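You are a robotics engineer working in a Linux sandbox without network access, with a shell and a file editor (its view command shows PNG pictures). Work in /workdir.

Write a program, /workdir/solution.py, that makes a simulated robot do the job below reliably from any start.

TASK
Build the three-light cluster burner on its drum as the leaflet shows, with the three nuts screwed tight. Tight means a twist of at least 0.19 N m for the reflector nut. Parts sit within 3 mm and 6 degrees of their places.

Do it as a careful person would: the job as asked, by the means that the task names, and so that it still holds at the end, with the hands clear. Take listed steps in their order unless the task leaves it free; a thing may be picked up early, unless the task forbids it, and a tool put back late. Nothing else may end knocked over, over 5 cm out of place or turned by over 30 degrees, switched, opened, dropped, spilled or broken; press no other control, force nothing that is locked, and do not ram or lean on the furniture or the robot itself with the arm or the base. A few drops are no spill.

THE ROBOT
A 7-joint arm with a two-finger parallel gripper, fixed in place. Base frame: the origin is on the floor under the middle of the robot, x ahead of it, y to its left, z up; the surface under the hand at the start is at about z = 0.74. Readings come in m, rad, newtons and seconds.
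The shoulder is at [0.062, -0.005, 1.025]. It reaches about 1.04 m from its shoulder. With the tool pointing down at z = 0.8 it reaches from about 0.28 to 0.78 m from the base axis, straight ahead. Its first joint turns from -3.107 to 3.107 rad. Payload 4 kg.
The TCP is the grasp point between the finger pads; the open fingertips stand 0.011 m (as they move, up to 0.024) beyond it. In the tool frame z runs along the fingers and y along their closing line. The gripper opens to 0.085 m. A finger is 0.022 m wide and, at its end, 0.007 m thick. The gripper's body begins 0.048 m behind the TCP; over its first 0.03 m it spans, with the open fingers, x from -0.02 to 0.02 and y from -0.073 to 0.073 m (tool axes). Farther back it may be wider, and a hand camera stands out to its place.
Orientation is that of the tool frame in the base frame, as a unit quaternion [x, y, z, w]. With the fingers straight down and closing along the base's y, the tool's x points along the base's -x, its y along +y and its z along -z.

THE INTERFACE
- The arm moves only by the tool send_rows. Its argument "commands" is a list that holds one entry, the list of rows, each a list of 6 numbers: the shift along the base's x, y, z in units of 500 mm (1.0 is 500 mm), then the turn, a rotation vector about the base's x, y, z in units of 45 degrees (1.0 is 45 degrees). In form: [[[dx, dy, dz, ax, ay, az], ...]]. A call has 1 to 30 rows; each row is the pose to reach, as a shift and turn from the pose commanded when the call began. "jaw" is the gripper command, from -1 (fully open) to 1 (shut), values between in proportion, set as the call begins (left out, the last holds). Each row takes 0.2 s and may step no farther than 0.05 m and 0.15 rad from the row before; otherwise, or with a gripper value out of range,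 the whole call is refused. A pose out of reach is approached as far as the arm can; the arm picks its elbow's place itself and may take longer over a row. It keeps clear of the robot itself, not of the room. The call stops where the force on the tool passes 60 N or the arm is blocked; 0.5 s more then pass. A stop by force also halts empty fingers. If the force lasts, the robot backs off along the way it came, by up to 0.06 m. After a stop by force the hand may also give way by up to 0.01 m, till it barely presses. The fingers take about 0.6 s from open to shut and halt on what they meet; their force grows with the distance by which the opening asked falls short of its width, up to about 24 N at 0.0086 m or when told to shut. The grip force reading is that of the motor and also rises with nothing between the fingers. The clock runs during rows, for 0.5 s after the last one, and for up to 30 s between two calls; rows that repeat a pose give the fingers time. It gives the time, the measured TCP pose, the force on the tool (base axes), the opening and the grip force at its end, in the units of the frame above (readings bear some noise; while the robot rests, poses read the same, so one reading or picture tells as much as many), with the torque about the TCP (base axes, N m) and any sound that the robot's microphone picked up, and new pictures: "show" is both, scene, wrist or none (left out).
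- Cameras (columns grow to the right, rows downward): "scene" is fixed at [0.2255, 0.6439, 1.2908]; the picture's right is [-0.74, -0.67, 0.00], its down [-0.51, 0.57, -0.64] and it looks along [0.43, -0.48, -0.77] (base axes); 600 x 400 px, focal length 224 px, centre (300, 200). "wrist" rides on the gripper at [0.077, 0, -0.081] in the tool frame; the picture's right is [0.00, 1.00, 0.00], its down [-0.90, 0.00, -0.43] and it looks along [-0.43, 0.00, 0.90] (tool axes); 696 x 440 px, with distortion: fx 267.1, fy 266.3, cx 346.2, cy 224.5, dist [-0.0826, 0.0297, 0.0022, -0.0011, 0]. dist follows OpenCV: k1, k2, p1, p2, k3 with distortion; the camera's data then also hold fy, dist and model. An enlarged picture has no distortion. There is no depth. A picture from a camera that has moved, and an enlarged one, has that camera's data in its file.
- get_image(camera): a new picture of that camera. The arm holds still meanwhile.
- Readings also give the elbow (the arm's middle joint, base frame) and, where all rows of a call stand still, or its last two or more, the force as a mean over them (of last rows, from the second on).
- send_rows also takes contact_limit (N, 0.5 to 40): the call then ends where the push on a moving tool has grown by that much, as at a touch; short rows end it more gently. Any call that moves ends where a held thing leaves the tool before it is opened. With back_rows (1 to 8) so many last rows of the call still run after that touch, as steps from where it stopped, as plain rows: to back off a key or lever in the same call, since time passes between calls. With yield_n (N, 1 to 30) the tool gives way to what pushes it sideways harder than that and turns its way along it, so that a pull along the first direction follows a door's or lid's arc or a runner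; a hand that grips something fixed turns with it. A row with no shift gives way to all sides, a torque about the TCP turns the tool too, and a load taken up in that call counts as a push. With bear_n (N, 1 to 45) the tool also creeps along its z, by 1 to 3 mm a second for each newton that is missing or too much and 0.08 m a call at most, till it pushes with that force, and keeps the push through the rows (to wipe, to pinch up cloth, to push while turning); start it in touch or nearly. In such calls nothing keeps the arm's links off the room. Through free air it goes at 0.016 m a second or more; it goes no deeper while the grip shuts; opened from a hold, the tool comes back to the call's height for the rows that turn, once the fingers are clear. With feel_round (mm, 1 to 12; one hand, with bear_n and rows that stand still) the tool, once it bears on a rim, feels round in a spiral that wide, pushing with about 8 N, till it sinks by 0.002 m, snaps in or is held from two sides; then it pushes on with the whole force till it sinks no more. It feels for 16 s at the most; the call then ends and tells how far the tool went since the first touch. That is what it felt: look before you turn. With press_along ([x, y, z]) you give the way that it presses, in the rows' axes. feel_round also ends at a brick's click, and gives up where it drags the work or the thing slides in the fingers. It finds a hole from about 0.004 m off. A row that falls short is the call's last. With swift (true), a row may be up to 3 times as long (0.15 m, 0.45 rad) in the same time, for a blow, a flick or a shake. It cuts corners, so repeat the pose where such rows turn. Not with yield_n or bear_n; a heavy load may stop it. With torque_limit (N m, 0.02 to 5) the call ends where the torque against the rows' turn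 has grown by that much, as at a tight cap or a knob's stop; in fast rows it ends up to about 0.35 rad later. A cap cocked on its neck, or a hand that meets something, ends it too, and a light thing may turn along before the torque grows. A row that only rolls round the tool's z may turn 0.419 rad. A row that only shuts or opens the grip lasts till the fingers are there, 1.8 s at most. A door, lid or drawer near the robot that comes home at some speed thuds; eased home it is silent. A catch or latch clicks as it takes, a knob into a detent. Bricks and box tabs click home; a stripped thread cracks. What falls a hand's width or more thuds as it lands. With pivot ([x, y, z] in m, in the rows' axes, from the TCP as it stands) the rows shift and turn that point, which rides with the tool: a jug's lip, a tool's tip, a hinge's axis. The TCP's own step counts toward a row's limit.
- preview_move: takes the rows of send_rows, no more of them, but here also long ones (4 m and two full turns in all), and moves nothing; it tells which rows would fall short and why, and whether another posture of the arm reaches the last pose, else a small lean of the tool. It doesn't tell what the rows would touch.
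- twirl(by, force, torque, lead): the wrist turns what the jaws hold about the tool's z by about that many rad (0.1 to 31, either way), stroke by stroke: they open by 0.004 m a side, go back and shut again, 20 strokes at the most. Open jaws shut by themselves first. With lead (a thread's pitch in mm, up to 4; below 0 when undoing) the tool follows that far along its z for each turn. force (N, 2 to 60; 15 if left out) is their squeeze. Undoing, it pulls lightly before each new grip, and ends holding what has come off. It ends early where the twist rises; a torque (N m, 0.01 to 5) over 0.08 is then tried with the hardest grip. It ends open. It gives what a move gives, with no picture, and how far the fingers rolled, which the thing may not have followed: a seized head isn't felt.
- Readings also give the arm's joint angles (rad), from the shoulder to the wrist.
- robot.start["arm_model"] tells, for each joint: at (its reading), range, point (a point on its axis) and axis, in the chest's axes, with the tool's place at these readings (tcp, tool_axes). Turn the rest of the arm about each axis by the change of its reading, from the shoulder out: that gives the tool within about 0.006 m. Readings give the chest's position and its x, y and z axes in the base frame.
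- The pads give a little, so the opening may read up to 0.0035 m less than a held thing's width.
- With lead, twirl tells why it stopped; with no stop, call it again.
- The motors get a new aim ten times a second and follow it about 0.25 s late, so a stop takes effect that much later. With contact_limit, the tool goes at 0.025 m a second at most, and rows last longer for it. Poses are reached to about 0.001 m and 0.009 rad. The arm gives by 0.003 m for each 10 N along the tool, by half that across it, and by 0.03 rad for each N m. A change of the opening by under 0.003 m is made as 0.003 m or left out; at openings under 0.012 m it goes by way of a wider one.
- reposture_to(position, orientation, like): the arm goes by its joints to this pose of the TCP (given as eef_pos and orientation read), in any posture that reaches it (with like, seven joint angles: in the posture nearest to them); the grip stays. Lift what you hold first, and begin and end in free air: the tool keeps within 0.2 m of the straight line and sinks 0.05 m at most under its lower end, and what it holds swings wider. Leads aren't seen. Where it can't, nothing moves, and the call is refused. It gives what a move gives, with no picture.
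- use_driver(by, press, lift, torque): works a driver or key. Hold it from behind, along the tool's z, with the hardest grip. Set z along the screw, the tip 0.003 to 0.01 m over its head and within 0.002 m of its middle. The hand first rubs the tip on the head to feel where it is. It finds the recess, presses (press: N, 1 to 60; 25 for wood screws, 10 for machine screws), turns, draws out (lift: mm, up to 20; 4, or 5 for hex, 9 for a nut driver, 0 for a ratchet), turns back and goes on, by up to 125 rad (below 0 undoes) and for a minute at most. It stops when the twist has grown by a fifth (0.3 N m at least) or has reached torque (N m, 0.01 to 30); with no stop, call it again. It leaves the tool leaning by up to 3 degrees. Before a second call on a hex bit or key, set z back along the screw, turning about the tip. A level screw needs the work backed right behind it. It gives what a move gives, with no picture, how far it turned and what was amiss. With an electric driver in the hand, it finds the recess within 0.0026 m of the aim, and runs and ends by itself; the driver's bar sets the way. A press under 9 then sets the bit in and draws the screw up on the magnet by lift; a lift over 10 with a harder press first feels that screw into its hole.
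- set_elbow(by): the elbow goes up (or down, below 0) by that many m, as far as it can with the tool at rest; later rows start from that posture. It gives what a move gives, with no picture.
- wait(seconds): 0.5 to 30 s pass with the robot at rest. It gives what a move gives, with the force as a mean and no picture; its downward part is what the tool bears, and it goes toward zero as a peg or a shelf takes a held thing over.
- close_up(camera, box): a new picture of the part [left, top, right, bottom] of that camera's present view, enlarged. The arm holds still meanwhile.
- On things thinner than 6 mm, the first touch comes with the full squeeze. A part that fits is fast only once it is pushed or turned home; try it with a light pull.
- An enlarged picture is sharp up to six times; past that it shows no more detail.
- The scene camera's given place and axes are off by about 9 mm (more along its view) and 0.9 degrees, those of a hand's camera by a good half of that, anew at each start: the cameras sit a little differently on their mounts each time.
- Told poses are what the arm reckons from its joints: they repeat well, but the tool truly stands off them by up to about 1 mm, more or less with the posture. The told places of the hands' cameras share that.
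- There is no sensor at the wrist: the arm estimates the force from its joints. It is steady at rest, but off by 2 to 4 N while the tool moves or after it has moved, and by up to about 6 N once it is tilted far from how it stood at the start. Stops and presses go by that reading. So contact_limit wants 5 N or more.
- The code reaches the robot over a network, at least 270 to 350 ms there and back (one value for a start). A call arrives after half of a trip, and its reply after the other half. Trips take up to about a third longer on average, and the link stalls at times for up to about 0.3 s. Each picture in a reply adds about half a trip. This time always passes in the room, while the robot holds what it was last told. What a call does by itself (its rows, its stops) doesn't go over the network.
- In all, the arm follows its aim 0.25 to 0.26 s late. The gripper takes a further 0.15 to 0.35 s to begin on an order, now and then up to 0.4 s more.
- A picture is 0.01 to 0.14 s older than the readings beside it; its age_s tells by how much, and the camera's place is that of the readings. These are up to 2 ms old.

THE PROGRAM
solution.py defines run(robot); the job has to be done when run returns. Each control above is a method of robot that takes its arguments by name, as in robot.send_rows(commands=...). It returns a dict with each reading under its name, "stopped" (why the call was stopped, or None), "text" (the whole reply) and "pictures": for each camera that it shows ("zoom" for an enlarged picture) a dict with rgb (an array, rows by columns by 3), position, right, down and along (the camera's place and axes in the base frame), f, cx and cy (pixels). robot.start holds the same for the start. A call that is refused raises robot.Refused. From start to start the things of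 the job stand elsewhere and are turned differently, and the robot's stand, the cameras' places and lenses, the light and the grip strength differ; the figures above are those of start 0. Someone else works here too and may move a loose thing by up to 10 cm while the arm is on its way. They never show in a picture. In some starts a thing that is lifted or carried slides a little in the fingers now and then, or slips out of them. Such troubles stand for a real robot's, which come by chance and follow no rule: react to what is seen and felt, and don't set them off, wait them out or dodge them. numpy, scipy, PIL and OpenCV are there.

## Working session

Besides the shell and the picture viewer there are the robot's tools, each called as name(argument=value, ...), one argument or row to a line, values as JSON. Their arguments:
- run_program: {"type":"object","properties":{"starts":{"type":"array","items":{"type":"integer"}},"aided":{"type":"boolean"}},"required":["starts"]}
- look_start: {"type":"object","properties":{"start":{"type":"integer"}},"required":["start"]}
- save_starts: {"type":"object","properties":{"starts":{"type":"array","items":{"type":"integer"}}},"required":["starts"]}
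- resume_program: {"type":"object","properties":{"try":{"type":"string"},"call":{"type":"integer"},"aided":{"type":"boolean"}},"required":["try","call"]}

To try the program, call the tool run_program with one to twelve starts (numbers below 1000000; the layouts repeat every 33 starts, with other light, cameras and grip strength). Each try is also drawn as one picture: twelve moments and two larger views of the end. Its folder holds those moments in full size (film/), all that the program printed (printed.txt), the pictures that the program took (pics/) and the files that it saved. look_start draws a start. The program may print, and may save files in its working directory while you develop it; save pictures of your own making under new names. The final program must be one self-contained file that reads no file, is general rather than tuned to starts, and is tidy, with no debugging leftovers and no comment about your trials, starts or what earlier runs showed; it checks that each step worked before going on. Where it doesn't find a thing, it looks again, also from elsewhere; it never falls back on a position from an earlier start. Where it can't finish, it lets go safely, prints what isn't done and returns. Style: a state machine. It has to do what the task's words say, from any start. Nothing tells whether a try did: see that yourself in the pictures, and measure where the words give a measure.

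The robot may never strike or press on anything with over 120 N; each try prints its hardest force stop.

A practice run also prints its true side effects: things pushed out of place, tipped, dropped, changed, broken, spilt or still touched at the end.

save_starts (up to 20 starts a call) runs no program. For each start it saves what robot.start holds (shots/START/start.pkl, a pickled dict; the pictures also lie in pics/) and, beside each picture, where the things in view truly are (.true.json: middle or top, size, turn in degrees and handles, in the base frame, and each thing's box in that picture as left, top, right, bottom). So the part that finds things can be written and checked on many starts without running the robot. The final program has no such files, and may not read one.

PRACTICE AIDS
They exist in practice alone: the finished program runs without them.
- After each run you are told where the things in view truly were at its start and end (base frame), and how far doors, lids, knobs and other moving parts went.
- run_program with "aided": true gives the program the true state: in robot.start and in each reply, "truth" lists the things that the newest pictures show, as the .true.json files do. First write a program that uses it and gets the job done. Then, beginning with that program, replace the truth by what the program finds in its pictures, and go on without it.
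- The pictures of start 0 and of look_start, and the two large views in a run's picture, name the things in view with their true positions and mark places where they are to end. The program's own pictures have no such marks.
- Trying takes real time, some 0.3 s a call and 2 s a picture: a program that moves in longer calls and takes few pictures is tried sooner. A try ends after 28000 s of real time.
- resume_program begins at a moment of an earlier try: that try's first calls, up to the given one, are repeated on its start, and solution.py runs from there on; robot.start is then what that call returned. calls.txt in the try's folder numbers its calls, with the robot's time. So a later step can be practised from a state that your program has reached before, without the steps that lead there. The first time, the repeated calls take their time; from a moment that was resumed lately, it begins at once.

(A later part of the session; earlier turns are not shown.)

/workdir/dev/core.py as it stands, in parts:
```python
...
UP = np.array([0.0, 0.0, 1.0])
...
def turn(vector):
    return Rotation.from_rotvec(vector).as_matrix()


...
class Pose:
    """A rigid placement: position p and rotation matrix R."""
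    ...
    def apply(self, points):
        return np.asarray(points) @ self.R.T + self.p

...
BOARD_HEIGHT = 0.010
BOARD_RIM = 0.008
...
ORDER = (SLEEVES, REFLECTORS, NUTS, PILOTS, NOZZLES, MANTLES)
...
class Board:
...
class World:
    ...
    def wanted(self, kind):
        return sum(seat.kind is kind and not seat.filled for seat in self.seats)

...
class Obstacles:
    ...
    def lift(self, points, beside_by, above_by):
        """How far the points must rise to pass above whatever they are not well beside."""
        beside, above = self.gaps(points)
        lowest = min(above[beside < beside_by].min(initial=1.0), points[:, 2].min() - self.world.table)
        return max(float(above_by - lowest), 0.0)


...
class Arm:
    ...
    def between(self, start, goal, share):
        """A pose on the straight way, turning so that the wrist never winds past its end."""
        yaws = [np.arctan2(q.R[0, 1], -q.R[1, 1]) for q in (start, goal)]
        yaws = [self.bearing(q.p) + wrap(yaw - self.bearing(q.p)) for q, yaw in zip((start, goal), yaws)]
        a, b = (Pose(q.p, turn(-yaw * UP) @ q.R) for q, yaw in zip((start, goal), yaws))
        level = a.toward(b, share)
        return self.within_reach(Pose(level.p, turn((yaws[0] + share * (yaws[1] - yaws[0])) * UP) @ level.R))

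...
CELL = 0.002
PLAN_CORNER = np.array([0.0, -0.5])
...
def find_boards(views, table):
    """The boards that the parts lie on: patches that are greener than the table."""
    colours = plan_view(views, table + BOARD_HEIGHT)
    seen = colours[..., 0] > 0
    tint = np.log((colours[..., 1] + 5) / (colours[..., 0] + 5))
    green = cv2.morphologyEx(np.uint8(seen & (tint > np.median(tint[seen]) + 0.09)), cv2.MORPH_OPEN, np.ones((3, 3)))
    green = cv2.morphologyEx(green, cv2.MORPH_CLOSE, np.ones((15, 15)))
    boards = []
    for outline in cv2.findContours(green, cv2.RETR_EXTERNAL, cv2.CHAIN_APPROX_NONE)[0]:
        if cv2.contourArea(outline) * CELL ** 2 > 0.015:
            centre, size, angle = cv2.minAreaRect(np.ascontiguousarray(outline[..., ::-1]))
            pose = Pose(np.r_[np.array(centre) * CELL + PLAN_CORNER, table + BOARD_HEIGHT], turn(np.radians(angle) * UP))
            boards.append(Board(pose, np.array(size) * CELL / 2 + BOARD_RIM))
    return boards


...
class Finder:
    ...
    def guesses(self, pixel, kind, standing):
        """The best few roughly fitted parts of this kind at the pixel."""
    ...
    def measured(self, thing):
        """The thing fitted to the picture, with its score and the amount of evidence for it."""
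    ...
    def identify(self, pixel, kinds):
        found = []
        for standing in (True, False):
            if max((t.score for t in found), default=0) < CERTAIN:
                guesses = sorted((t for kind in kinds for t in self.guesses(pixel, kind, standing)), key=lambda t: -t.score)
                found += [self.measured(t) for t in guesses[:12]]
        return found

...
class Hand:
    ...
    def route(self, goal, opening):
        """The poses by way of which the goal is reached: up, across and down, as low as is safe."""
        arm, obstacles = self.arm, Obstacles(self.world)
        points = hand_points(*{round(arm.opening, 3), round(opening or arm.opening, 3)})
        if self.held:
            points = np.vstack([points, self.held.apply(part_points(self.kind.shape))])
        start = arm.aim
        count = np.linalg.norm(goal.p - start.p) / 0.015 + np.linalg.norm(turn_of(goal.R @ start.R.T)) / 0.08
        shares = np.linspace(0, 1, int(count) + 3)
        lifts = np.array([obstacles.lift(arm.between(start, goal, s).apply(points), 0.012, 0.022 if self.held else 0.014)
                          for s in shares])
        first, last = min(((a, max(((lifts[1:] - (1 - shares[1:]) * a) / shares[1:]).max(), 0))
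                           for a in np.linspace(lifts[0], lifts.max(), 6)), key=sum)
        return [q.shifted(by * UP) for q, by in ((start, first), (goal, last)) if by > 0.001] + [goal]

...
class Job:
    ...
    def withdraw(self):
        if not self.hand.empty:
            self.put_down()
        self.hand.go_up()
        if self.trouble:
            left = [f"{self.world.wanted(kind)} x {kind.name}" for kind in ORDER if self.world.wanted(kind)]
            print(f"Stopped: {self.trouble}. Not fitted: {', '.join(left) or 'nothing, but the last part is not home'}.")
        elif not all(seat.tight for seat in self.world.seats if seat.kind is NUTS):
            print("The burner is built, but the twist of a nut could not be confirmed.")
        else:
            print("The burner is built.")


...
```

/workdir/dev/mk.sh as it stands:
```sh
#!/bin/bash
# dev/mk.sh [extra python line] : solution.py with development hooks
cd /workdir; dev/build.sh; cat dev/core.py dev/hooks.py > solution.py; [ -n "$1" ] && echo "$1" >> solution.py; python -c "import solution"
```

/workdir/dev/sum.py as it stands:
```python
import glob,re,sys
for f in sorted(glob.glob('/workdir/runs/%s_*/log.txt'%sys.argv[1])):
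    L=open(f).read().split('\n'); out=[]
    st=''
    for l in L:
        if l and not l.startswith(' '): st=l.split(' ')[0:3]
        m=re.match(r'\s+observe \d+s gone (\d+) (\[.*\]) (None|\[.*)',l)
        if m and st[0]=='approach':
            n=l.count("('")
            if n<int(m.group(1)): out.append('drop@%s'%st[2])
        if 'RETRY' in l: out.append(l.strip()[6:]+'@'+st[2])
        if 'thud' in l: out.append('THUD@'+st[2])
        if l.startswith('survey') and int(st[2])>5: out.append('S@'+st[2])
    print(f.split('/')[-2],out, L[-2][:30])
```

```bash
cd /workdir && python - <<'E'
def rep(p,a,b):
    s=open(p).read(); assert s.count(a)==1,(p,a); open(p,'w').write(s.replace(a,b))
rep('src/h_find.py',"""            pose = Pose(np.r_[np.array(centre) * CELL + PLAN_CORNER, table + BOARD_HEIGHT], turn(np.radians(angle) * UP))
            boards.append(Board(pose, np.array(size) * CELL / 2 + BOARD_RIM))
""","""            middle = np.r_[np.array(centre) * CELL + PLAN_CORNER, table + BOARD_HEIGHT]
            boards.append(Board(Pose(middle, turn(np.radians(angle) * UP)), np.array(size) * CELL / 2 + BOARD_RIM))
""")
rep('src/h_find.py',"""                guesses = sorted((t for kind in kinds for t in self.guesses(pixel, kind, standing)), key=lambda t: -t.score)
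                found += [self.measured(t) for t in guesses[:12]]
""","""                guesses = [t for kind in kinds for t in self.guesses(pixel, kind, standing)]
                found += [self.measured(t) for t in sorted(guesses, key=lambda t: -t.score)[:12]]
""")
rep('src/i_job.py',"""        lifts = np.array([obstacles.lift(arm.between(start, goal, s).apply(points), 0.012, 0.022 if self.held else 0.014)
                          for s in shares])
""","""        above_by = 0.022 if self.held else 0.014
        lifts = np.array([obstacles.lift(arm.between(start, goal, s).apply(points), 0.012, above_by) for s in shares])
""")
rep('src/i_job.py',"""            left = [f"{self.world.wanted(kind)} x {kind.name}" for kind in ORDER if self.world.wanted(kind)]
            print(f"Stopped: {self.trouble}. Not fitted: {', '.join(left) or 'nothing, but the last part is not home'}.")
""","""            left = ", ".join(f"{self.world.wanted(kind)} x {kind.name}" for kind in ORDER if self.world.wanted(kind))
            print(f"Stopped: {self.trouble}. Not fitted: {left or 'nothing, but the last part is not home'}.")
""")
E
dev/mk.sh; awk 'length>120' dev/core.py | head
python - <<'E'
import ast,re
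s=open('/workdir/dev/core.py').read()
t=ast.parse(s)
names=set()
for n in ast.walk(t):
    if isinstance(n,(ast.FunctionDef,ast.ClassDef)): names.add(n.name)
for n in t.body:
    if isinstance(n,ast.Assign):
        for x in ast.walk(n.targets[0]):
            if isinstance(x,ast.Name): names.add(x.id)
for n in ast.walk(t):
    if isinstance(n,ast.Attribute) and isinstance(n.ctx,ast.Store): names.add(n.attr)
    if isinstance(n,ast.AnnAssign): names.add(n.target.id)
for nm in sorted(names):
    c=len(re.findall(r'\b'+re.escape(nm)+r'\b',s))
    if c<2: print('unused',nm)
# unused locals
for f in ast.walk(t):
    if isinstance(f,ast.FunctionDef):
        st={x.id for x in ast.walk(f) if isinstance(x,ast.Name) and isinstance(x.ctx,ast.Store)}|{a.arg for a in f.args.args}
        ld={x.id for x in ast.walk(f) if isinstance(x,ast.Name) and isinstance(x.ctx,ast.Load)}
        if st-ld-{'_','self'}: print(f.name,st-ld)
E
```

```text
unused __matmul__
carry {'sighting'}
```

run_program(
  starts=[65],
  aided=true,
)

```text
start 65: the program ran to its end; ended at 1321 s after 335 calls; force stops 0; side effects: none; picture: runs/030_start65/film.png
truly, at the start (base frame, m): cluster drum middle [0.451, 0.419, 0.78], turned -2.0 degrees; spacer sleeve middle [0.588, 0.769, 0.76], turned 32.0 degrees; clay nozzle middle [0.402, 0.235, 0.766], turned 151.0 degrees; round mantle middle [0.335, 0.181, 0.77], turned 59.0 degrees; spacer sleeve middle [0.318, 0.819, 0.76], turned 157.0 degrees; clay nozzle middle [0.419, 0.272, 0.766], turned -12.0 degrees; round mantle middle [0.46, 0.21, 0.77], turned -96.0 degrees; spacer sleeve middle [0.395, 0.631, 0.76], turned 69.0 degrees; clay nozzle middle [0.339, 0.045, 0.766], turned -148.0 degrees; round mantle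 middle [0.56, 0.139, 0.77], turned 103.0 degrees; enamel reflector middle [0.493, 0.653, 0.762], turned -90.0 degrees; pilot tube middle [0.492, 0.788, 0.797], turned -90.0 degrees; reflector nut middle [0.306, 0.268, 0.756], turned 31.0 degrees; reflector nut middle [0.4, 0.159, 0.756], turned 42.0 degrees; reflector nut middle [0.5, 0.27, 0.756], turned -178.0 degrees
truly, at the end (base frame, m): cluster drum middle [0.451, 0.419, 0.78], turned -2.0 degrees; round mantle middle [0.454, 0.463, 0.855], turned 74.0 degrees; round mantle middle [0.491, 0.392, 0.855], turned -116.0 degrees; round mantle middle [0.411, 0.395, 0.855], turned 131.0 degrees; enamel reflector middle [0.451, 0.417, 0.806], turned -123.0 degrees; pilot tube middle [0.451, 0.416, 0.809], turned -98.0 degrees; reflector nut middle [0.453, 0.462, 0.804], turned 32.0 degrees; reflector nut middle [0.49, 0.391, 0.804], turned 26.0 degrees; reflector nut middle [0.41, 0.395, 0.804], turned -168.0 degrees; cluster burner parts board middle [0.449, 0.177, 0.745], turned -87.0 degrees; cluster burner parts board middle [0.452, 0.693, 0.757], turned -90.0 degrees; cluster burner leaflet middle [0.74, 0.501, 0.873], turned -88.0 degrees
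The burner is built.
```

View /workdir/runs/030_start65/film.png

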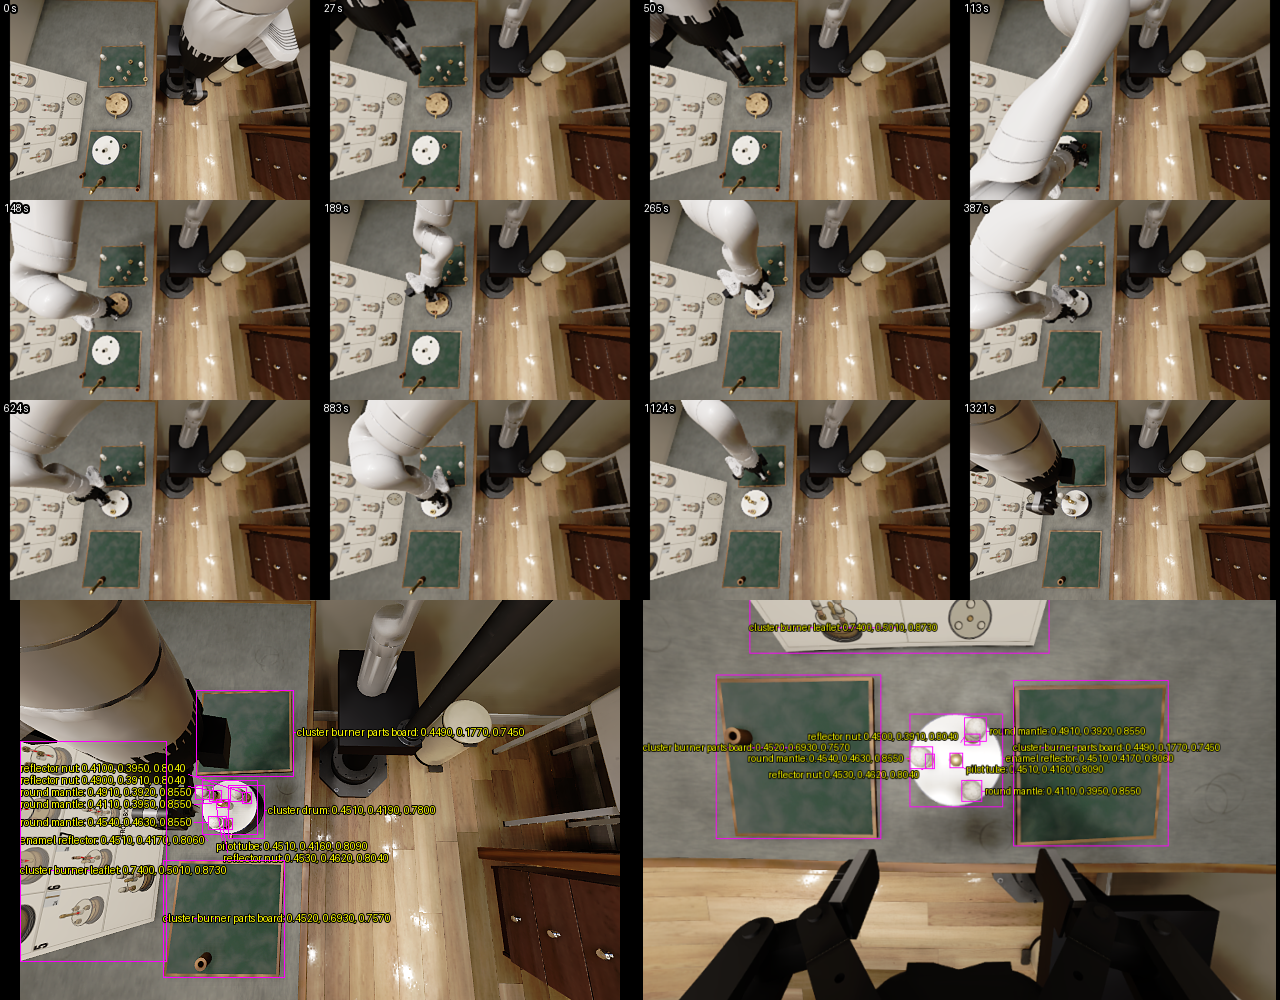

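```bash
cd /workdir && python dev/sum.py 030; grep -c twirl runs/030_start65/log.txt; grep twirl runs/030_start65/log.txt | cut -c1-330; cat runs/030_start65/printed.txt; ls runs/030_start65
```

```text
030_start65 [] withdraw n 334 t1317  
12
   twirl 137 t386 {'by': 31, 'force': 15, 'torque': 0.22, 'lead': 1.5} z 64.2 None ['fingers rolled: 15.708', 'strokes: 6'] [1.1, 0.9, 0.6, 1.2, -0.5, 1.1, -2.8]
   twirl 138 t459 {'by': 31, 'force': 15, 'torque': 0.22, 'lead': 1.5} z 62.0 None ['fingers rolled: 15.708', 'strokes: 6'] [1.1, 0.9, 0.6, 1.2, -0.5, 1.1, -2.8]
   twirl 139 t509 {'by': 31, 'force': 15, 'torque': 0.22, 'lead': 1.5} z 61.1 the twist at the wrist rose to the torque asked for ['fingers rolled: 6.283', 'strokes: 5'] [0.8, 0.9, -0.2, 1.2, 0.1, 1.1, -0.2]
   twirl 140 t518 {'by': 1.5, 'force': 60, 'torque': 0.45} z 61.1 None ['fingers rolled: 1.501', 'strokes: 2'] [1.0, 0.9, 0.2, 1.2, -0.2, 1.1, -1.5]
   twirl 163 t624 {'by': 31, 'force': 15, 'torque': 0.22, 'lead': 1.5} z 66.0 None ['fingers rolled: 15.359', 'strokes: 6'] [1.0, 0.9, 0.6, 1.3, -0.6, 1.1, -2.9]
   twirl 164 t696 {'by': 31, 'force': 15, 'torque': 0.22, 'lead': 1.5} z 64.8 None ['fingers rolled: 15.708', 'strokes: 6'] [1.0, 0.9, 0.6, 1.3, -0.6, 1.1, -2.9]
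   twirl 165 t757 {'by': 31, 'force': 15, 'torque': 0.22, 'lead': 1.5} z 63.5 the twist at the wrist rose to the torque asked for ['fingers rolled: 7.487', 'strokes: 7'] [0.9, 0.8, 0.2, 1.3, -0.2, 1.0, -1.5]
   twirl 166 t766 {'by': 1.5, 'force': 60, 'torque': 0.45} z 63.5 None ['fingers rolled: 1.501', 'strokes: 2'] [1.0, 0.9, 0.6, 1.3, -0.5, 1.1, -2.8]
   twirl 191 t883 {'by': 31, 'force': 15, 'torque': 0.22, 'lead': 1.5} z 65.9 None ['fingers rolled: 16.057', 'strokes: 6'] [1.3, 0.8, 0.7, 1.5, -0.6, 1.0, -3.0]
   twirl 192 t956 {'by': 31, 'force': 15, 'torque': 0.22, 'lead': 1.5} z 62.0 None ['fingers rolled: 15.708', 'strokes: 6'] [1.3, 0.8, 0.7, 1.5, -0.6, 1.0, -3.0]
   twirl 193 t997 {'by': 31, 'force': 15, 'torque': 0.22, 'lead': 1.5} z 61.5 the twist at the wrist rose to the torque asked for ['fingers rolled: 5.62', 'strokes: 4'] [1.1, 0.8, 0.5, 1.5, -0.4, 0.9, -2.2]
   twirl 194 t1014 {'by': 1.5, 'force': 60, 'torque': 0.45} z 61.9 None ['fingers rolled: 1.501', 'strokes: 2'] [1.2, 0.8, 0.6, 1.5, -0.5, 1.0, -2.6]
The burner is built.
calls.txt
film
film.png
log.txt
pics
printed.txt
solution.py
views.pkl
```

run_program(
  starts=[52,44,57,60,61,63,55,46],
  aided=true,
)

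```text
start 52: the program ran to its end; ended at 1390 s after 376 calls; force stops 0; side effects: none; picture: runs/031_start52/film.png
truly, at the start (base frame, m): cluster drum middle [0.513, 0.329, 0.78], turned -177.0 degrees; spacer sleeve middle [0.441, 0.689, 0.76], turned -165.0 degrees; clay nozzle middle [0.428, 0.139, 0.766], turned 1.0 degrees; round mantle middle [0.611, 0.168, 0.77], turned 164.0 degrees; spacer sleeve middle [0.367, 0.59, 0.76], turned 139.0 degrees; clay nozzle middle [0.49, 0.027, 0.766], turned 101.0 degrees; round mantle middle [0.494, 0.092, 0.77], turned 33.0 degrees; spacer sleeve middle [0.389, 0.488, 0.76], turned -153.0 degrees; clay nozzle middle [0.51, 0.144, 0.766], turned -18.0 degrees; round mantle middle [0.621, -0.107, 0.753], turned 158.0 degrees; enamel reflector middle [0.523, 0.516, 0.762], turned 15.0 degrees; pilot tube middle [0.52, 0.685, 0.797], turned -86.0 degrees; reflector nut middle [0.447, 0.026, 0.756], turned -47.0 degrees; reflector nut middle [0.373, -0.044, 0.756], turned 78.0 degrees; reflector nut middle [0.358, 0.009, 0.756], turned 144.0 degrees; cluster burner parts board middle [0.495, 0.07, 0.745], turned -90.0 degrees
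truly, at the end (base frame, m): cluster drum middle [0.513, 0.329, 0.78], turned -177.0 degrees; round mantle middle [0.551, 0.356, 0.855], turned 177.0 degrees; round mantle middle [0.473, 0.354, 0.855], turned 42.0 degrees; round mantle middle [0.515, 0.287, 0.855], turned 76.0 degrees; enamel reflector middle [0.513, 0.333, 0.806], turned 63.0 degrees; pilot tube middle [0.513, 0.333, 0.809], turned -98.0 degrees; reflector nut middle [0.552, 0.357, 0.804], turned -20.0 degrees; reflector nut middle [0.472, 0.354, 0.804], turned 116.0 degrees; reflector nut middle [0.515, 0.286, 0.804], turned 178.0 degrees; cluster burner parts board middle [0.487, 0.588, 0.757], turned -86.0 degrees; cluster burner parts board middle [0.495, 0.07, 0.745], turned -90.0 degrees; cluster burner leaflet middle [0.8, 0.235, 0.873], turned -97.0 degrees
spacer sleeve: the fingers have lost the part
reflector: the fingers have lost the part
mantle: a mantle was put down for now
The burner is built.

start 44: the program ran to its end; ended at 1334 s after 349 calls; force stops 0; side effects: none; picture: runs/031_start44/film.png
truly, at the start (base frame, m): cluster drum middle [0.598, 0.376, 0.78], turned -21.0 degrees; spacer sleeve middle [0.576, 0.748, 0.76], turned 173.0 degrees; clay nozzle middle [0.498, -0.008, 0.766], turned 160.0 degrees; round mantle middle [0.359, -0.044, 0.753], turned -68.0 degrees; spacer sleeve middle [0.428, 0.608, 0.76], turned -166.0 degrees; clay nozzle middle [0.425, 0.221, 0.766], turned 103.0 degrees; round mantle middle [0.625, 0.146, 0.77], turned 0.0 degrees; spacer sleeve middle [0.511, 0.647, 0.76], turned -153.0 degrees; clay nozzle middle [0.477, 0.126, 0.766], turned -161.0 degrees; round mantle middle [0.665, -0.011, 0.77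], turned -128.0 degrees; enamel reflector middle [0.613, 0.581, 0.762], turned -10.0 degrees; pilot tube middle [0.615, 0.74, 0.797], turned -94.0 degrees; reflector nut middle [0.419, 0.085, 0.756], turned -91.0 degrees; reflector nut middle [0.56, 0.165, 0.756], turned -176.0 degrees; reflector nut middle [0.462, 0.18, 0.756], turned 33.0 degrees
truly, at the end (base frame, m): cluster drum middle [0.598, 0.376, 0.78], turned -21.0 degrees; round mantle middle [0.552, 0.366, 0.855], turned 19.0 degrees; clay nozzle middle [0.627, 0.338, 0.828], turned 66.0 degrees; round mantle middle [0.614, 0.417, 0.855], turned 21.0 degrees; round mantle middle [0.627, 0.338, 0.855], turned -132.0 degrees; enamel reflector middle [0.598, 0.374, 0.806], turned -21.0 degrees; pilot tube middle [0.597, 0.374, 0.809], turned -109.0 degrees; reflector nut middle [0.613, 0.416, 0.804], turned -77.0 degrees; reflector nut middle [0.626, 0.338, 0.804], turned 150.0 degrees; reflector nut middle [0.552, 0.366, 0.804], turned -8.0 degrees; cluster burner parts board middle [0.568, 0.648, 0.757], turned -94.0 degrees; cluster burner parts board middle [0.545, 0.12, 0.745], turned -90.0 degrees; cluster burner leaflet middle [0.897, 0.423, 0.873], turned -92.0 degrees
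mantle: a mantle was put down for now
The burner is built.

start 57: the program ran to its end; ended at 1484 s after 366 calls; force stops 0; side effects: none; picture: runs/031_start57/film.png
truly, at the start (base frame, m): cluster drum middle [0.473, 0.469, 0.78], turned -103.0 degrees; spacer sleeve middle [0.609, 0.768, 0.75], turned -96.0 degrees; clay nozzle middle [0.489, 0.307, 0.766], turned 81.0 degrees; round mantle middle [0.539, 0.312, 0.77], turned 50.0 degrees; spacer sleeve middle [0.316, 0.851, 0.76], turned 32.0 degrees; clay nozzle middle [0.307, 0.29, 0.766], turned -59.0 degrees; round mantle middle [0.339, 0.219, 0.77], turned 156.0 degrees; spacer sleeve middle [0.321, 0.631, 0.76], turned -59.0 degrees; clay nozzle middle [0.431, 0.18, 0.766], turned 105.0 degrees; round mantle middle [0.578, 0.127, 0.77], turned 113.0 degrees; enamel reflector middle [0.444, 0.725, 0.762], turned -16.0 degrees; pilot tube middle [0.485, 0.835, 0.797], turned -90.0 degrees; reflector nut middle [0.375, 0.268, 0.756], turned 176.0 degrees; reflector nut middle [0.398, 0.223, 0.756], turned -163.0 degrees; reflector nut middle [0.382, 0.136, 0.756], turned 1.0 degrees
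truly, at the end (base frame, m): cluster drum middle [0.473, 0.469, 0.78], turned -104.0 degrees; round mantle middle [0.515, 0.46, 0.855], turned 48.0 degrees; round mantle middle [0.439, 0.437, 0.855], turned 166.0 degrees; round mantle middle [0.457, 0.514, 0.855], turned 159.0 degrees; enamel reflector middle [0.47, 0.47, 0.806], turned 16.0 degrees; pilot tube middle [0.47, 0.47, 0.809], turned -105.0 degrees; reflector nut middle [0.457, 0.514, 0.804], turned 157.0 degrees; reflector nut middle [0.438, 0.436, 0.804], turned -158.0 degrees; reflector nut middle [0.515, 0.459, 0.804], turned 7.0 degrees; cluster burner parts board middle [0.445, 0.22, 0.745], turned -90.0 degrees; cluster burner parts board middle [0.445, 0.74, 0.757], turned -90.0 degrees
spacer sleeve: a spacer sleeve was put down for now
spacer sleeve: a part is not where it was
nut: no twist was felt
The burner is built.

start 60: the program ran to its end; ended at 1391 s after 351 calls; force stops 0; side effects: none; picture: runs/031_start60/film.png
truly, at the start (base frame, m): cluster drum middle [0.611, 0.367, 0.78], turned -80.0 degrees; spacer sleeve middle [0.647, 0.774, 0.76], turned -24.0 degrees; clay nozzle middle [0.533, 0.223, 0.766], turned -31.0 degrees; round mantle middle [0.658, 0.201, 0.77], turned -90.0 degrees; spacer sleeve middle [0.523, 0.613, 0.76], turned 132.0 degrees; clay nozzle middle [0.479, 0.093, 0.766], turned -70.0 degrees; round mantle middle [0.658, 0.121, 0.77], turned -90.0 degrees; spacer sleeve middle [0.503, 0.545, 0.76], turned -16.0 degrees; clay nozzle middle [0.525, -0.006, 0.766], turned -77.0 degrees; round mantle middle [0.666, -0.128, 0.753], turned -153.0 degrees; enamel reflector middle [0.673, 0.584, 0.762], turned 120.0 degrees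; pilot tube middle [0.651, 0.737, 0.797], turned -95.0 degrees; reflector nut middle [0.457, 0.008, 0.756], turned 144.0 degrees; reflector nut middle [0.618, 0.19, 0.756], turned 87.0 degrees; reflector nut middle [0.543, 0.17, 0.756], turned -113.0 degrees
truly, at the end (base frame, m): cluster drum middle [0.611, 0.367, 0.78], turned -80.0 degrees; round mantle middle [0.579, 0.403, 0.855], turned -115.0 degrees; round mantle middle [0.654, 0.375, 0.855], turned -69.0 degrees; clay nozzle middle [0.654, 0.375, 0.828], turned -43.0 degrees; round mantle middle [0.593, 0.324, 0.855], turned 49.0 degrees; enamel reflector middle [0.609, 0.367, 0.806], turned 160.0 degrees; pilot tube middle [0.608, 0.367, 0.809], turned -96.0 degrees; reflector nut middle [0.578, 0.402, 0.804], turned 126.0 degrees; reflector nut middle [0.653, 0.375, 0.804], turned 87.0 degrees; reflector nut middle [0.593, 0.323, 0.804], turned -114.0 degrees; cluster burner parts board middle [0.578, 0.121, 0.745], turned -90.0 degrees; cluster burner parts board middle [0.603, 0.645, 0.757], turned -95.0 degrees
spacer sleeve: a pilot tube was put down for now
The burner is built.

start 61: the program ran to its end; ended at 1422 s after 355 calls; force stops 0; side effects: none; picture: runs/031_start61/film.png
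truly, at the start (base frame, m): cluster drum middle [0.581, 0.38, 0.78], turned 118.0 degrees; spacer sleeve middle [0.628, 0.772, 0.76], turned -4.0 degrees; clay nozzle middle [0.529, 0.029, 0.766], turned 93.0 degrees; round mantle middle [0.58, 0.225, 0.77], turned 116.0 degrees; spacer sleeve middle [0.412, 0.695, 0.76], turned 75.0 degrees; clay nozzle middle [0.593, 0.169, 0.766], turned 48.0 degrees; round mantle middle [0.625, 0.12, 0.77], turned -90.0 degrees; spacer sleeve middle [0.433, 0.594, 0.76], turned 24.0 degrees; clay nozzle middle [0.504, 0.142, 0.766], turned 20.0 degrees; round mantle middle [0.615, 0.056, 0.77], turned 145.0 degrees; enamel reflector middle [0.537, 0.597, 0.762], turned 176.0 degrees; pilot tube middle [0.565, 0.735, 0.797], turned -92.0 degrees; reflector nut middle [0.493, 0.21, 0.756], turned 3.0 degrees; reflector nut middle [0.456, -0.005, 0.756], turned 164.0 degrees; reflector nut middle [0.406, 0.17, 0.756], turned -169.0 degrees; cluster burner parts board middle [0.545, 0.12, 0.745], turned -90.0 degrees
truly, at the end (base frame, m): cluster drum middle [0.581, 0.381, 0.78], turned 118.0 degrees; round mantle middle [0.587, 0.429, 0.855], turned 132.0 degrees; round mantle middle [0.544, 0.361, 0.855], turned -63.0 degrees; round mantle middle [0.624, 0.358, 0.855], turned 138.0 degrees; enamel reflector middle [0.584, 0.383, 0.806], turned 118.0 degrees; pilot tube middle [0.584, 0.383, 0.809], turned -119.0 degrees; reflector nut middle [0.543, 0.361, 0.804], turned 11.0 degrees; reflector nut middle [0.623, 0.358, 0.804], turned 168.0 degrees; reflector nut middle [0.586, 0.428, 0.804], turned -165.0 degrees; cluster burner parts board middle [0.521, 0.642, 0.757], turned -92.0 degrees; cluster burner parts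 board middle [0.545, 0.12, 0.745], turned -90.0 degrees
spacer sleeve: a pilot tube was put down for now
nozzle: a part is not where it was
The burner is built.

start 63: the program ran to its end; ended at 1344 s after 334 calls; force stops 0; side effects: none; picture: runs/031_start63/film.png
truly, at the start (base frame, m): cluster drum middle [0.59, 0.324, 0.78], turned -124.0 degrees; spacer sleeve middle [0.505, 0.708, 0.76], turned 48.0 degrees; clay nozzle middle [0.523, -0.004, 0.766], turned -165.0 degrees; round mantle middle [0.409, 0.099, 0.77], turned 95.0 degrees; spacer sleeve middle [0.431, 0.618, 0.76], turned 19.0 degrees; clay nozzle middle [0.531, 0.03, 0.766], turned 173.0 degrees; round mantle middle [0.483, 0.116, 0.77], turned 52.0 degrees; spacer sleeve middle [0.464, 0.542, 0.76], turned 150.0 degrees; clay nozzle middle [0.407, 0.146, 0.766], turned 24.0 degrees; round mantle middle [0.664, -0.052, 0.77], turned 70.0 degrees; enamel reflector middle [0.583, 0.556, 0.762], turned -88.0 degrees; pilot tube middle [0.58, 0.691, 0.797], turned -88.0 degrees; reflector nut middle [0.403, -0.061, 0.753], turned 3.0 degrees; reflector nut middle [0.611, 0.109, 0.756], turned 140.0 degrees; reflector nut middle [0.557, 0.076, 0.756], turned 21.0 degrees
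truly, at the end (base frame, m): cluster drum middle [0.589, 0.324, 0.78], turned -124.0 degrees; round mantle middle [0.545, 0.306, 0.855], turned 106.0 degrees; clay nozzle middle [0.625, 0.301, 0.828], turned 147.0 degrees; round mantle middle [0.591, 0.373, 0.855], turned 78.0 degrees; round mantle middle [0.625, 0.3, 0.855], turned 84.0 degrees; enamel reflector middle [0.586, 0.327, 0.806], turned -124.0 degrees; pilot tube middle [0.587, 0.327, 0.809], turned -110.0 degrees; reflector nut middle [0.545, 0.306, 0.804], turned -178.0 degrees; reflector nut middle [0.59, 0.372, 0.804], turned 163.0 degrees; reflector nut middle [0.625, 0.3, 0.804], turned 12.0 degrees; cluster burner leaflet middle [0.832, 0.246, 0.873], turned -86.0 degrees; cluster burner parts board middle [0.542, 0.595, 0.757], turned -88.0 degrees; cluster burner parts board middle [0.545, 0.07, 0.745], turned -90.0 degrees
The burner is built.

start 55: the program ran to its end; ended at 1347 s after 338 calls; force stops 0; side effects: none; picture: runs/031_start55/film.png
truly, at the start (base frame, m): cluster drum middle [0.458, 0.347, 0.78], turned -88.0 degrees; spacer sleeve middle [0.603, 0.628, 0.75], turned -87.0 degrees; clay nozzle middle [0.383, 0.077, 0.766], turned 37.0 degrees; round mantle middle [0.509, 0.166, 0.77], turned 39.0 degrees; spacer sleeve middle [0.321, 0.666, 0.76], turned 156.0 degrees; clay nozzle middle [0.307, -0.007, 0.766], turned 104.0 degrees; round mantle middle [0.502, 0.117, 0.77], turned 13.0 degrees; spacer sleeve middle [0.384, 0.488, 0.76], turned -90.0 degrees; clay nozzle middle [0.315, 0.055, 0.766], turned -22.0 degrees; round mantle middle [0.513, -0.05, 0.77], turned 68.0 degrees; enamel reflector middle [0.485, 0.55, 0.762],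 turned -90.0 degrees; pilot tube middle [0.485, 0.685, 0.797], turned -90.0 degrees; reflector nut middle [0.437, 0.089, 0.756], turned -55.0 degrees; reflector nut middle [0.374, 0.133, 0.756], turned -50.0 degrees; reflector nut middle [0.436, 0.014, 0.756], turned 147.0 degrees; cluster burner parts board middle [0.438, 0.048, 0.745], turned -79.0 degrees
truly, at the end (base frame, m): cluster drum middle [0.458, 0.347, 0.78], turned -88.0 degrees; round mantle middle [0.434, 0.306, 0.855], turned 52.0 degrees; round mantle middle [0.43, 0.386, 0.855], turned 51.0 degrees; round mantle middle [0.501, 0.349, 0.855], turned 119.0 degrees; enamel reflector middle [0.455, 0.347, 0.806], turned -88.0 degrees; pilot tube middle [0.454, 0.347, 0.809], turned -111.0 degrees; reflector nut middle [0.5, 0.349, 0.804], turned -35.0 degrees; reflector nut middle [0.433, 0.306, 0.804], turned -44.0 degrees; reflector nut middle [0.43, 0.386, 0.804], turned -146.0 degrees; cluster burner parts board middle [0.445, 0.59, 0.757], turned -90.0 degrees; cluster burner parts board middle [0.438, 0.048, 0.745], turned -79.0 degrees
The burner is built.

start 46: the program ran to its end; ended at 1373 s after 337 calls; force stops 0; side effects: none; picture: runs/031_start46/film.png
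truly, at the start (base frame, m): cluster drum middle [0.527, 0.381, 0.78], turned -80.0 degrees; spacer sleeve middle [0.504, 0.788, 0.75], turned -75.0 degrees; clay nozzle middle [0.384, 0.21, 0.766], turned 79.0 degrees; round mantle middle [0.535, 0.219, 0.77], turned -77.0 degrees; spacer sleeve middle [0.373, 0.649, 0.76], turned 159.0 degrees; clay nozzle middle [0.36, 0.104, 0.766], turned 92.0 degrees; round mantle middle [0.409, 0.001, 0.77], turned 97.0 degrees; spacer sleeve middle [0.364, 0.725, 0.76], turned 109.0 degrees; clay nozzle middle [0.603, 0.223, 0.766], turned -155.0 degrees; round mantle middle [0.583, 0.08, 0.77], turned 50.0 degrees; enamel reflector middle [0.535, 0.6, 0.762], turned -90.0 degrees; pilot tube middle [0.535, 0.735, 0.797], turned -90.0 degrees; reflector nut middle [0.47, 0.117, 0.756], turned -144.0 degrees; reflector nut middle [0.423, 0.05, 0.756], turned -44.0 degrees; reflector nut middle [0.516, 0.157, 0.756], turned -133.0 degrees; cluster burner parts board middle [0.497, 0.126, 0.745], turned -87.0 degrees
truly, at the end (base frame, m): cluster drum middle [0.527, 0.381, 0.78], turned -80.0 degrees; clay nozzle middle [0.495, 0.416, 0.828], turned 133.0 degrees; round mantle middle [0.57, 0.389, 0.855], turned -67.0 degrees; clay nozzle middle [0.57, 0.389, 0.828], turned 114.0 degrees; round mantle middle [0.495, 0.417, 0.855], turned -180.0 degrees; clay nozzle middle [0.508, 0.338, 0.828], turned -146.0 degrees; round mantle middle [0.508, 0.338, 0.855], turned 83.0 degrees; enamel reflector middle [0.525, 0.381, 0.806], turned -80.0 degrees; pilot tube middle [0.524, 0.381, 0.809], turned -104.0 degrees; reflector nut middle [0.569, 0.389, 0.804], turned -136.0 degrees; reflector nut middle [0.508, 0.338,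 0.804], turned -50.0 degrees; reflector nut middle [0.494, 0.416, 0.804], turned -75.0 degrees; cluster burner parts board middle [0.495, 0.64, 0.757], turned -90.0 degrees; cluster burner parts board middle [0.497, 0.126, 0.745], turned -87.0 degrees
mantle: a part is not where it was
The burner is built.
```

```bash
cd /workdir && python dev/sum.py 031; grep -n "twirl\|RETRY\|height_on\|^insert\|^screw\|^regrip\|^tighten" runs/031_start57/log.txt | sed -n 10,60p | cut -c1-260
```

```text
031_start44 ['a mantle was put down for now@318'] withdraw n 348 t1330  
031_start46 ['drop@289', 'a part is not where it was@289'] withdraw n 336 t1369  
031_start52 ['the fingers have lost the part@52', 'the fingers have lost the part@120', 'a mantle was put down for now@341'] withdraw n 375 t1386  
031_start55 [] withdraw n 337 t1342  
031_start57 ['a spacer sleeve was put down for now@89', 'a part is not where it was@97', 'no twist was felt@166'] withdraw n 365 t1480  
031_start60 ['a pilot tube was put down for now@87'] withdraw n 350 t1387  
031_start61 ['a pilot tube was put down for now@89', 'drop@231', 'a part is not where it was@231'] withdraw n 354 t1418  
031_start63 [] withdraw n 333 t1340  
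91:   height_on_seat (0.6, 0.76)
100:insert n 151 t393 [0.8, 0.9, 0.1, 1.0, -0.1, 1.2, -0.2] 
103:screw n 157 t406  
104:tighten n 160 t411  
105:   twirl 161 t474 {'by': 31, 'force': 15, 'torque': 0.22, 'lead': 1.5} z 66.2 None ['fingers rolled: 15.533', 'strokes: 6'] [1.0, 1.0, 0.6, 1.0, -0.5, 1.3, -2.9]
106:   twirl 162 t547 {'by': 31, 'force': 15, 'torque': 0.22, 'lead': 1.5} z 63.4 None ['fingers rolled: 15.533', 'strokes: 6'] [1.0, 1.0, 0.5, 1.0, -0.5, 1.2, -2.8]
107:   twirl 163 t608 {'by': 31, 'force': 15, 'torque': 0.22, 'lead': 1.5} z 61.6 None ['fingers rolled: 7.47', 'strokes: 6'] [0.8, 1.0, 0.2, 1.0, -0.2, 1.2, -1.3]
108:   twirl 164 t617 {'by': 1.5, 'force': 60, 'torque': 0.45} z 61.6 None ['fingers rolled: 1.501', 'strokes: 2'] [1.0, 1.0, 0.5, 1.0, -0.4, 1.2, -2.7]
109:   twirl 165 t641 {'by': 1.0, 'force': 60, 'torque': 0.22} z 61.9 None ['fingers rolled: 0.995', 'strokes: 2'] [1.0, 1.0, 0.5, 1.0, -0.5, 1.2, -2.7]
113:   height_on_seat (-0.1, 0.71)
114:   RETRY no twist was felt
115:regrip_nut n 167 t643  
118:tighten n 173 t658  
119:   twirl 174 t696 {'by': 8, 'force': 15, 'torque': 0.22, 'lead': 1.5} z 60.9 the twist at the wrist rose to the torque asked for ['fingers rolled: 3.944', 'strokes: 6'] [0.8, 1.0, 0.1, 1.0, -0.1, 1.2, -0.9]
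120:   twirl 175 t704 {'by': 1.5, 'force': 60, 'torque': 0.45} z 60.9 None ['fingers rolled: 1.501', 'strokes: 2'] [0.9, 1.0, 0.4, 1.0, -0.4, 1.2, -2.3]
124:   height_on_seat (0.1, 0.76)
133:insert n 188 t736 [0.8, 0.9, -0.2, 1.0, 0.2, 1.2, -0.0] 
136:screw n 194 t749  
137:tighten n 197 t754  
138:   twirl 198 t816 {'by': 31, 'force': 15, 'torque': 0.22, 'lead': 1.5} z 65.9 None ['fingers rolled: 15.708', 'strokes: 6'] [1.1, 1.0, 0.5, 1.0, -0.4, 1.2, -2.8]
139:   twirl 199 t888 {'by': 31, 'force': 15, 'torque': 0.22, 'lead': 1.5} z 62.9 None ['fingers rolled: 15.708', 'strokes: 6'] [1.1, 1.0, 0.5, 0.9, -0.4, 1.2, -2.8]
140:   twirl 200 t938 {'by': 31, 'force': 15, 'torque': 0.22, 'lead': 1.5} z 61.5 the twist at the wrist rose to the torque asked for ['fingers rolled: 6.283', 'strokes: 5'] [0.9, 1.0, -0.1, 0.9, 0.1, 1.2, -0.1]
141:   twirl 201 t947 {'by': 1.5, 'force': 60, 'torque': 0.45} z 61.1 None ['fingers rolled: 1.501', 'strokes: 2'] [1.0, 1.0, 0.2, 1.0, -0.2, 1.2, -1.5]
145:   height_on_seat (-0.3, 0.75)
154:insert n 214 t974 [0.8, 0.7, -0.2, 1.4, 0.1, 1.0, -0.2] 
157:screw n 220 t987  
158:tighten n 223 t991  
159:   twirl 224 t1054 {'by': 31, 'force': 15, 'torque': 0.22, 'lead': 1.5} z 65.1 None ['fingers rolled: 15.708', 'strokes: 6'] [1.2, 0.9, 0.6, 1.3, -0.5, 1.1, -2.9]
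160:   twirl 225 t1127 {'by': 31, 'force': 15, 'torque': 0.22, 'lead': 1.5} z 61.2 None ['fingers rolled: 15.708', 'strokes: 6'] [1.2, 0.9, 0.6, 1.3, -0.5, 1.1, -2.9]
161:   twirl 226 t1176 {'by': 31, 'force': 15, 'torque': 0.22, 'lead': 1.5} z 59.1 the twist at the wrist rose to the torque asked for ['fingers rolled: 6.283', 'strokes: 5'] [0.8, 0.9, -0.1, 1.3, 0.1, 1.0, -0.3]
162:   twirl 228 t1185 {'by': 1.5, 'force': 60, 'torque': 0.45} z 61.1 None ['fingers rolled: 1.501', 'strokes: 2'] [1.0, 0.8, 0.3, 1.3, -0.2, 1.0, -1.6]
166:   height_on_seat (-0.4, 0.72)
175:insert n 241 t1220 [1.1, 0.5, 0.3, 2.2, 0.3, -0.5, -0.3] 
180:   height_on_seat (-0.7, 0.8)
189:insert n 261 t1264 [0.7, 0.9, -0.2, 1.0, 0.2, 1.2, -0.5] 
194:   height_on_seat (-0.0, 0.7)
203:insert n 280 t1304 [0.8, 0.9, -0.3, 1.0, 0.3, 1.2, -0.0] 
208:   height_on_seat (0.6, 0.68)
217:insert n 299 t1340 [0.7, 0.8, -0.3, 1.4, 0.2, 1.1, -0.2] 
222:   height_on_seat (0.6, 0.61)
231:insert n 318 t1381 [0.7, 0.7, -0.1, 1.3, 0.2, 0.9, -0.4] 
236:   height_on_seat (-0.9, 0.72)
245:insert n 336 t1422 [0.7, 0.8, -0.3, 1.3, 0.2, 0.9, -0.0] 
250:   height_on_seat (-0.6, 0.67)
259:insert n 355 t1461 [0.7, 0.6, -0.2, 1.6, 0.2, 0.8, -0.2] 
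264:   height_on_seat (-0.4, 0.52)
269:   height_on_seat (-2.1, 0.84)
270:   height_on_seat (-2.2, 0.88)
271:   height_on_seat (-0.3, 0.54)
272:   height_on_seat (0.3, 0.59)
273:   height_on_seat (1.4, 0.65)
```

```bash
cd /workdir && for s in 52 44 57 60 61 63 55 46; do echo $s $(grep twirl runs/031_start$s/log.txt | grep -c "twist at the wrist"); grep "twirl" runs/031_start$s/log.txt | grep -v "None \[" | grep -v "twist at the wrist" | cut -c1-250; done; grep -B8 -A3 "THUD\|thud\|lost the part" runs/031_start52/log.txt | cut -c1-330 | head -60
```

```text
52 3
44 3
57 3
60 3
61 3
63 4
55 3
46 3
   observe 10s gone 2 [('spacer', [439, 688, 760], '', 0.81, ''), ('pilot ', [519, 685, 797], '', 0.72, '')] None
choose n 43 t77 [0.9, 0.8, 0.7, 1.3, -0.6, 1.3, -1.3] 
approach n 43 t77  
   observe 5s gone 1 [('spacer', [367, 590, 760], '', 0.73, '')] [0.0, 0.0, 0.0]
pick n 45 t112 [1.2, 1.0, 0.2, 0.8, -0.2, 1.3, 0.1] spacer sleeve at [366.7, 589.9, 759.6] lean -0 tilt 0 open 34 cost 0.1
   lower {'step': 0.004} short -0.4 xy [0.0, -0.1] F [-0.9, -0.6, 0.3]
   call 52 send_rows {} | ['time: 129.7', 'force: [1.2, -1.5, -1.2]', 'opening: 0.0', 'grasp_force: 30.2', 'joint angles: [1.171, 1.059, 0.23, 0.845, -0.209, 1.255, 0.099]', "joints allow a turn about the tool's z of: [3.491, -3.316]", 'stopped in row 6: the held thing left the tool; the commanded pose is now the measured one']
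recover n 52 t130  
   RETRY the fingers have lost the part
search n 54 t133  
take_stock n 57 t137  mount [2.3, -1.0, -8.9] drum [512.0, 331.9, 739.6] boards [([494.0, 70.0], [134.0, 140.0]), ([485.9, 587.2], [140.3, 135.4])]
   observe 8s gone 3 [('reflec', [522, 515, 762], '', 0.81, ''), ('spacer', [366, 590, 760], '', 0.9, ''), ('spacer', [440, 688, 760], '', 0.87, ''), ('spacer', [388, 487, 760], '', 0.86, '')] None
--
   height_on_seat (-0.8, 0.75)
choose n 111 t269 [0.7, 0.6, 0.2, 1.8, -0.3, 0.5, 0.3] 
approach n 111 t269  
   observe 4s gone 1 [('reflec', [522, 516, 762], '', 0.81, '')] [0.7, 0.4, -0.0]
pick n 113 t273 [0.9, 1.1, 0.3, 0.6, -0.3, 1.4, -0.2] reflector at [522.3, 515.8, 761.6] lean 0 tilt 0 open 35 cost 0.2
   lower {'step': 0.004} short -0.9 xy [-0.4, 0.2] F [0.3, -0.4, -1.3]
   call 120 send_rows {} | ['time: 290.8', 'force: [0.6, -3.7, -2.3]', 'opening: 0.0', 'grasp_force: 26.7', 'joint angles: [0.941, 1.155, 0.384, 0.634, -0.354, 1.389, -0.66]', "joints allow a turn about the tool's z of: [2.443, -4.014]", 'stopped in row 6: the held thing left the tool; the commanded pose is now the measured one'
recover n 120 t291  
   RETRY the fingers have lost the part
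search n 122 t294  
take_stock n 125 t299  mount [2.3, -1.0, -8.9] drum [511.5, 332.1, 739.6] boards [([494.0, 70.0], [134.0, 140.0]), ([485.9, 587.2], [140.3, 135.4])]
   observe 4s gone 0 [('reflec', [522, 517, 762], '', 0.82, '')] None
```

```bash
cd /workdir && ls dev; grep -l "torque_limit" runs/*/solution.py dev/*.py | head; sed -n 160,178p runs/031_start57/calls.txt | cut -c1-220
```

```text
b1.py
build.sh
c1.py
c2.py
c3.py
c4.py
cal0.npy
cal1.npy
core.py
cov.py
f0.py
f1.py
f2.py
f3.py
f4.py
f5.py
f6.py
f7.py
f8.py
flip.py
geo.py
geo2.py
geo3.py
geo4.py
geo5.py
geo6.py
grip.py
h1.py
hooks.py
k1.py
k2.py
k3.py
k4.py
k5.py
k6.py
ld.py
lg.sh
lib0.py
m1.py
m2.py
m3.py
mk.sh
mont.py
n1.py
n2.py
n3.py
n4.py
n5.py
n6.py
p1.py
p2.py
probe1.py
probe2.py
reach.py
s1.py
s2.py
sum.py
sv.py
t1.py
t2.py
t3.py
truth.py
v1.py
viz.py
runs/011_start9/solution.py
dev/probe1.py
160 410.7 s send_rows
161 474.5 s twirl
162 547.0 s twirl
163 608.3 s twirl
164 617.4 s twirl
165 641.4 s twirl
166 643.2 s send_rows
167 643.6 s close_up
168 649.9 s send_rows
169 650.3 s close_up
170 652.2 s send_rows
171 653.6 s send_rows
172 655.1 s send_rows
173 658.3 s send_rows
174 696.1 s twirl
175 704.4 s twirl
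176 706.2 s send_rows
177 706.6 s close_up
178 717.8 s send_rows
```

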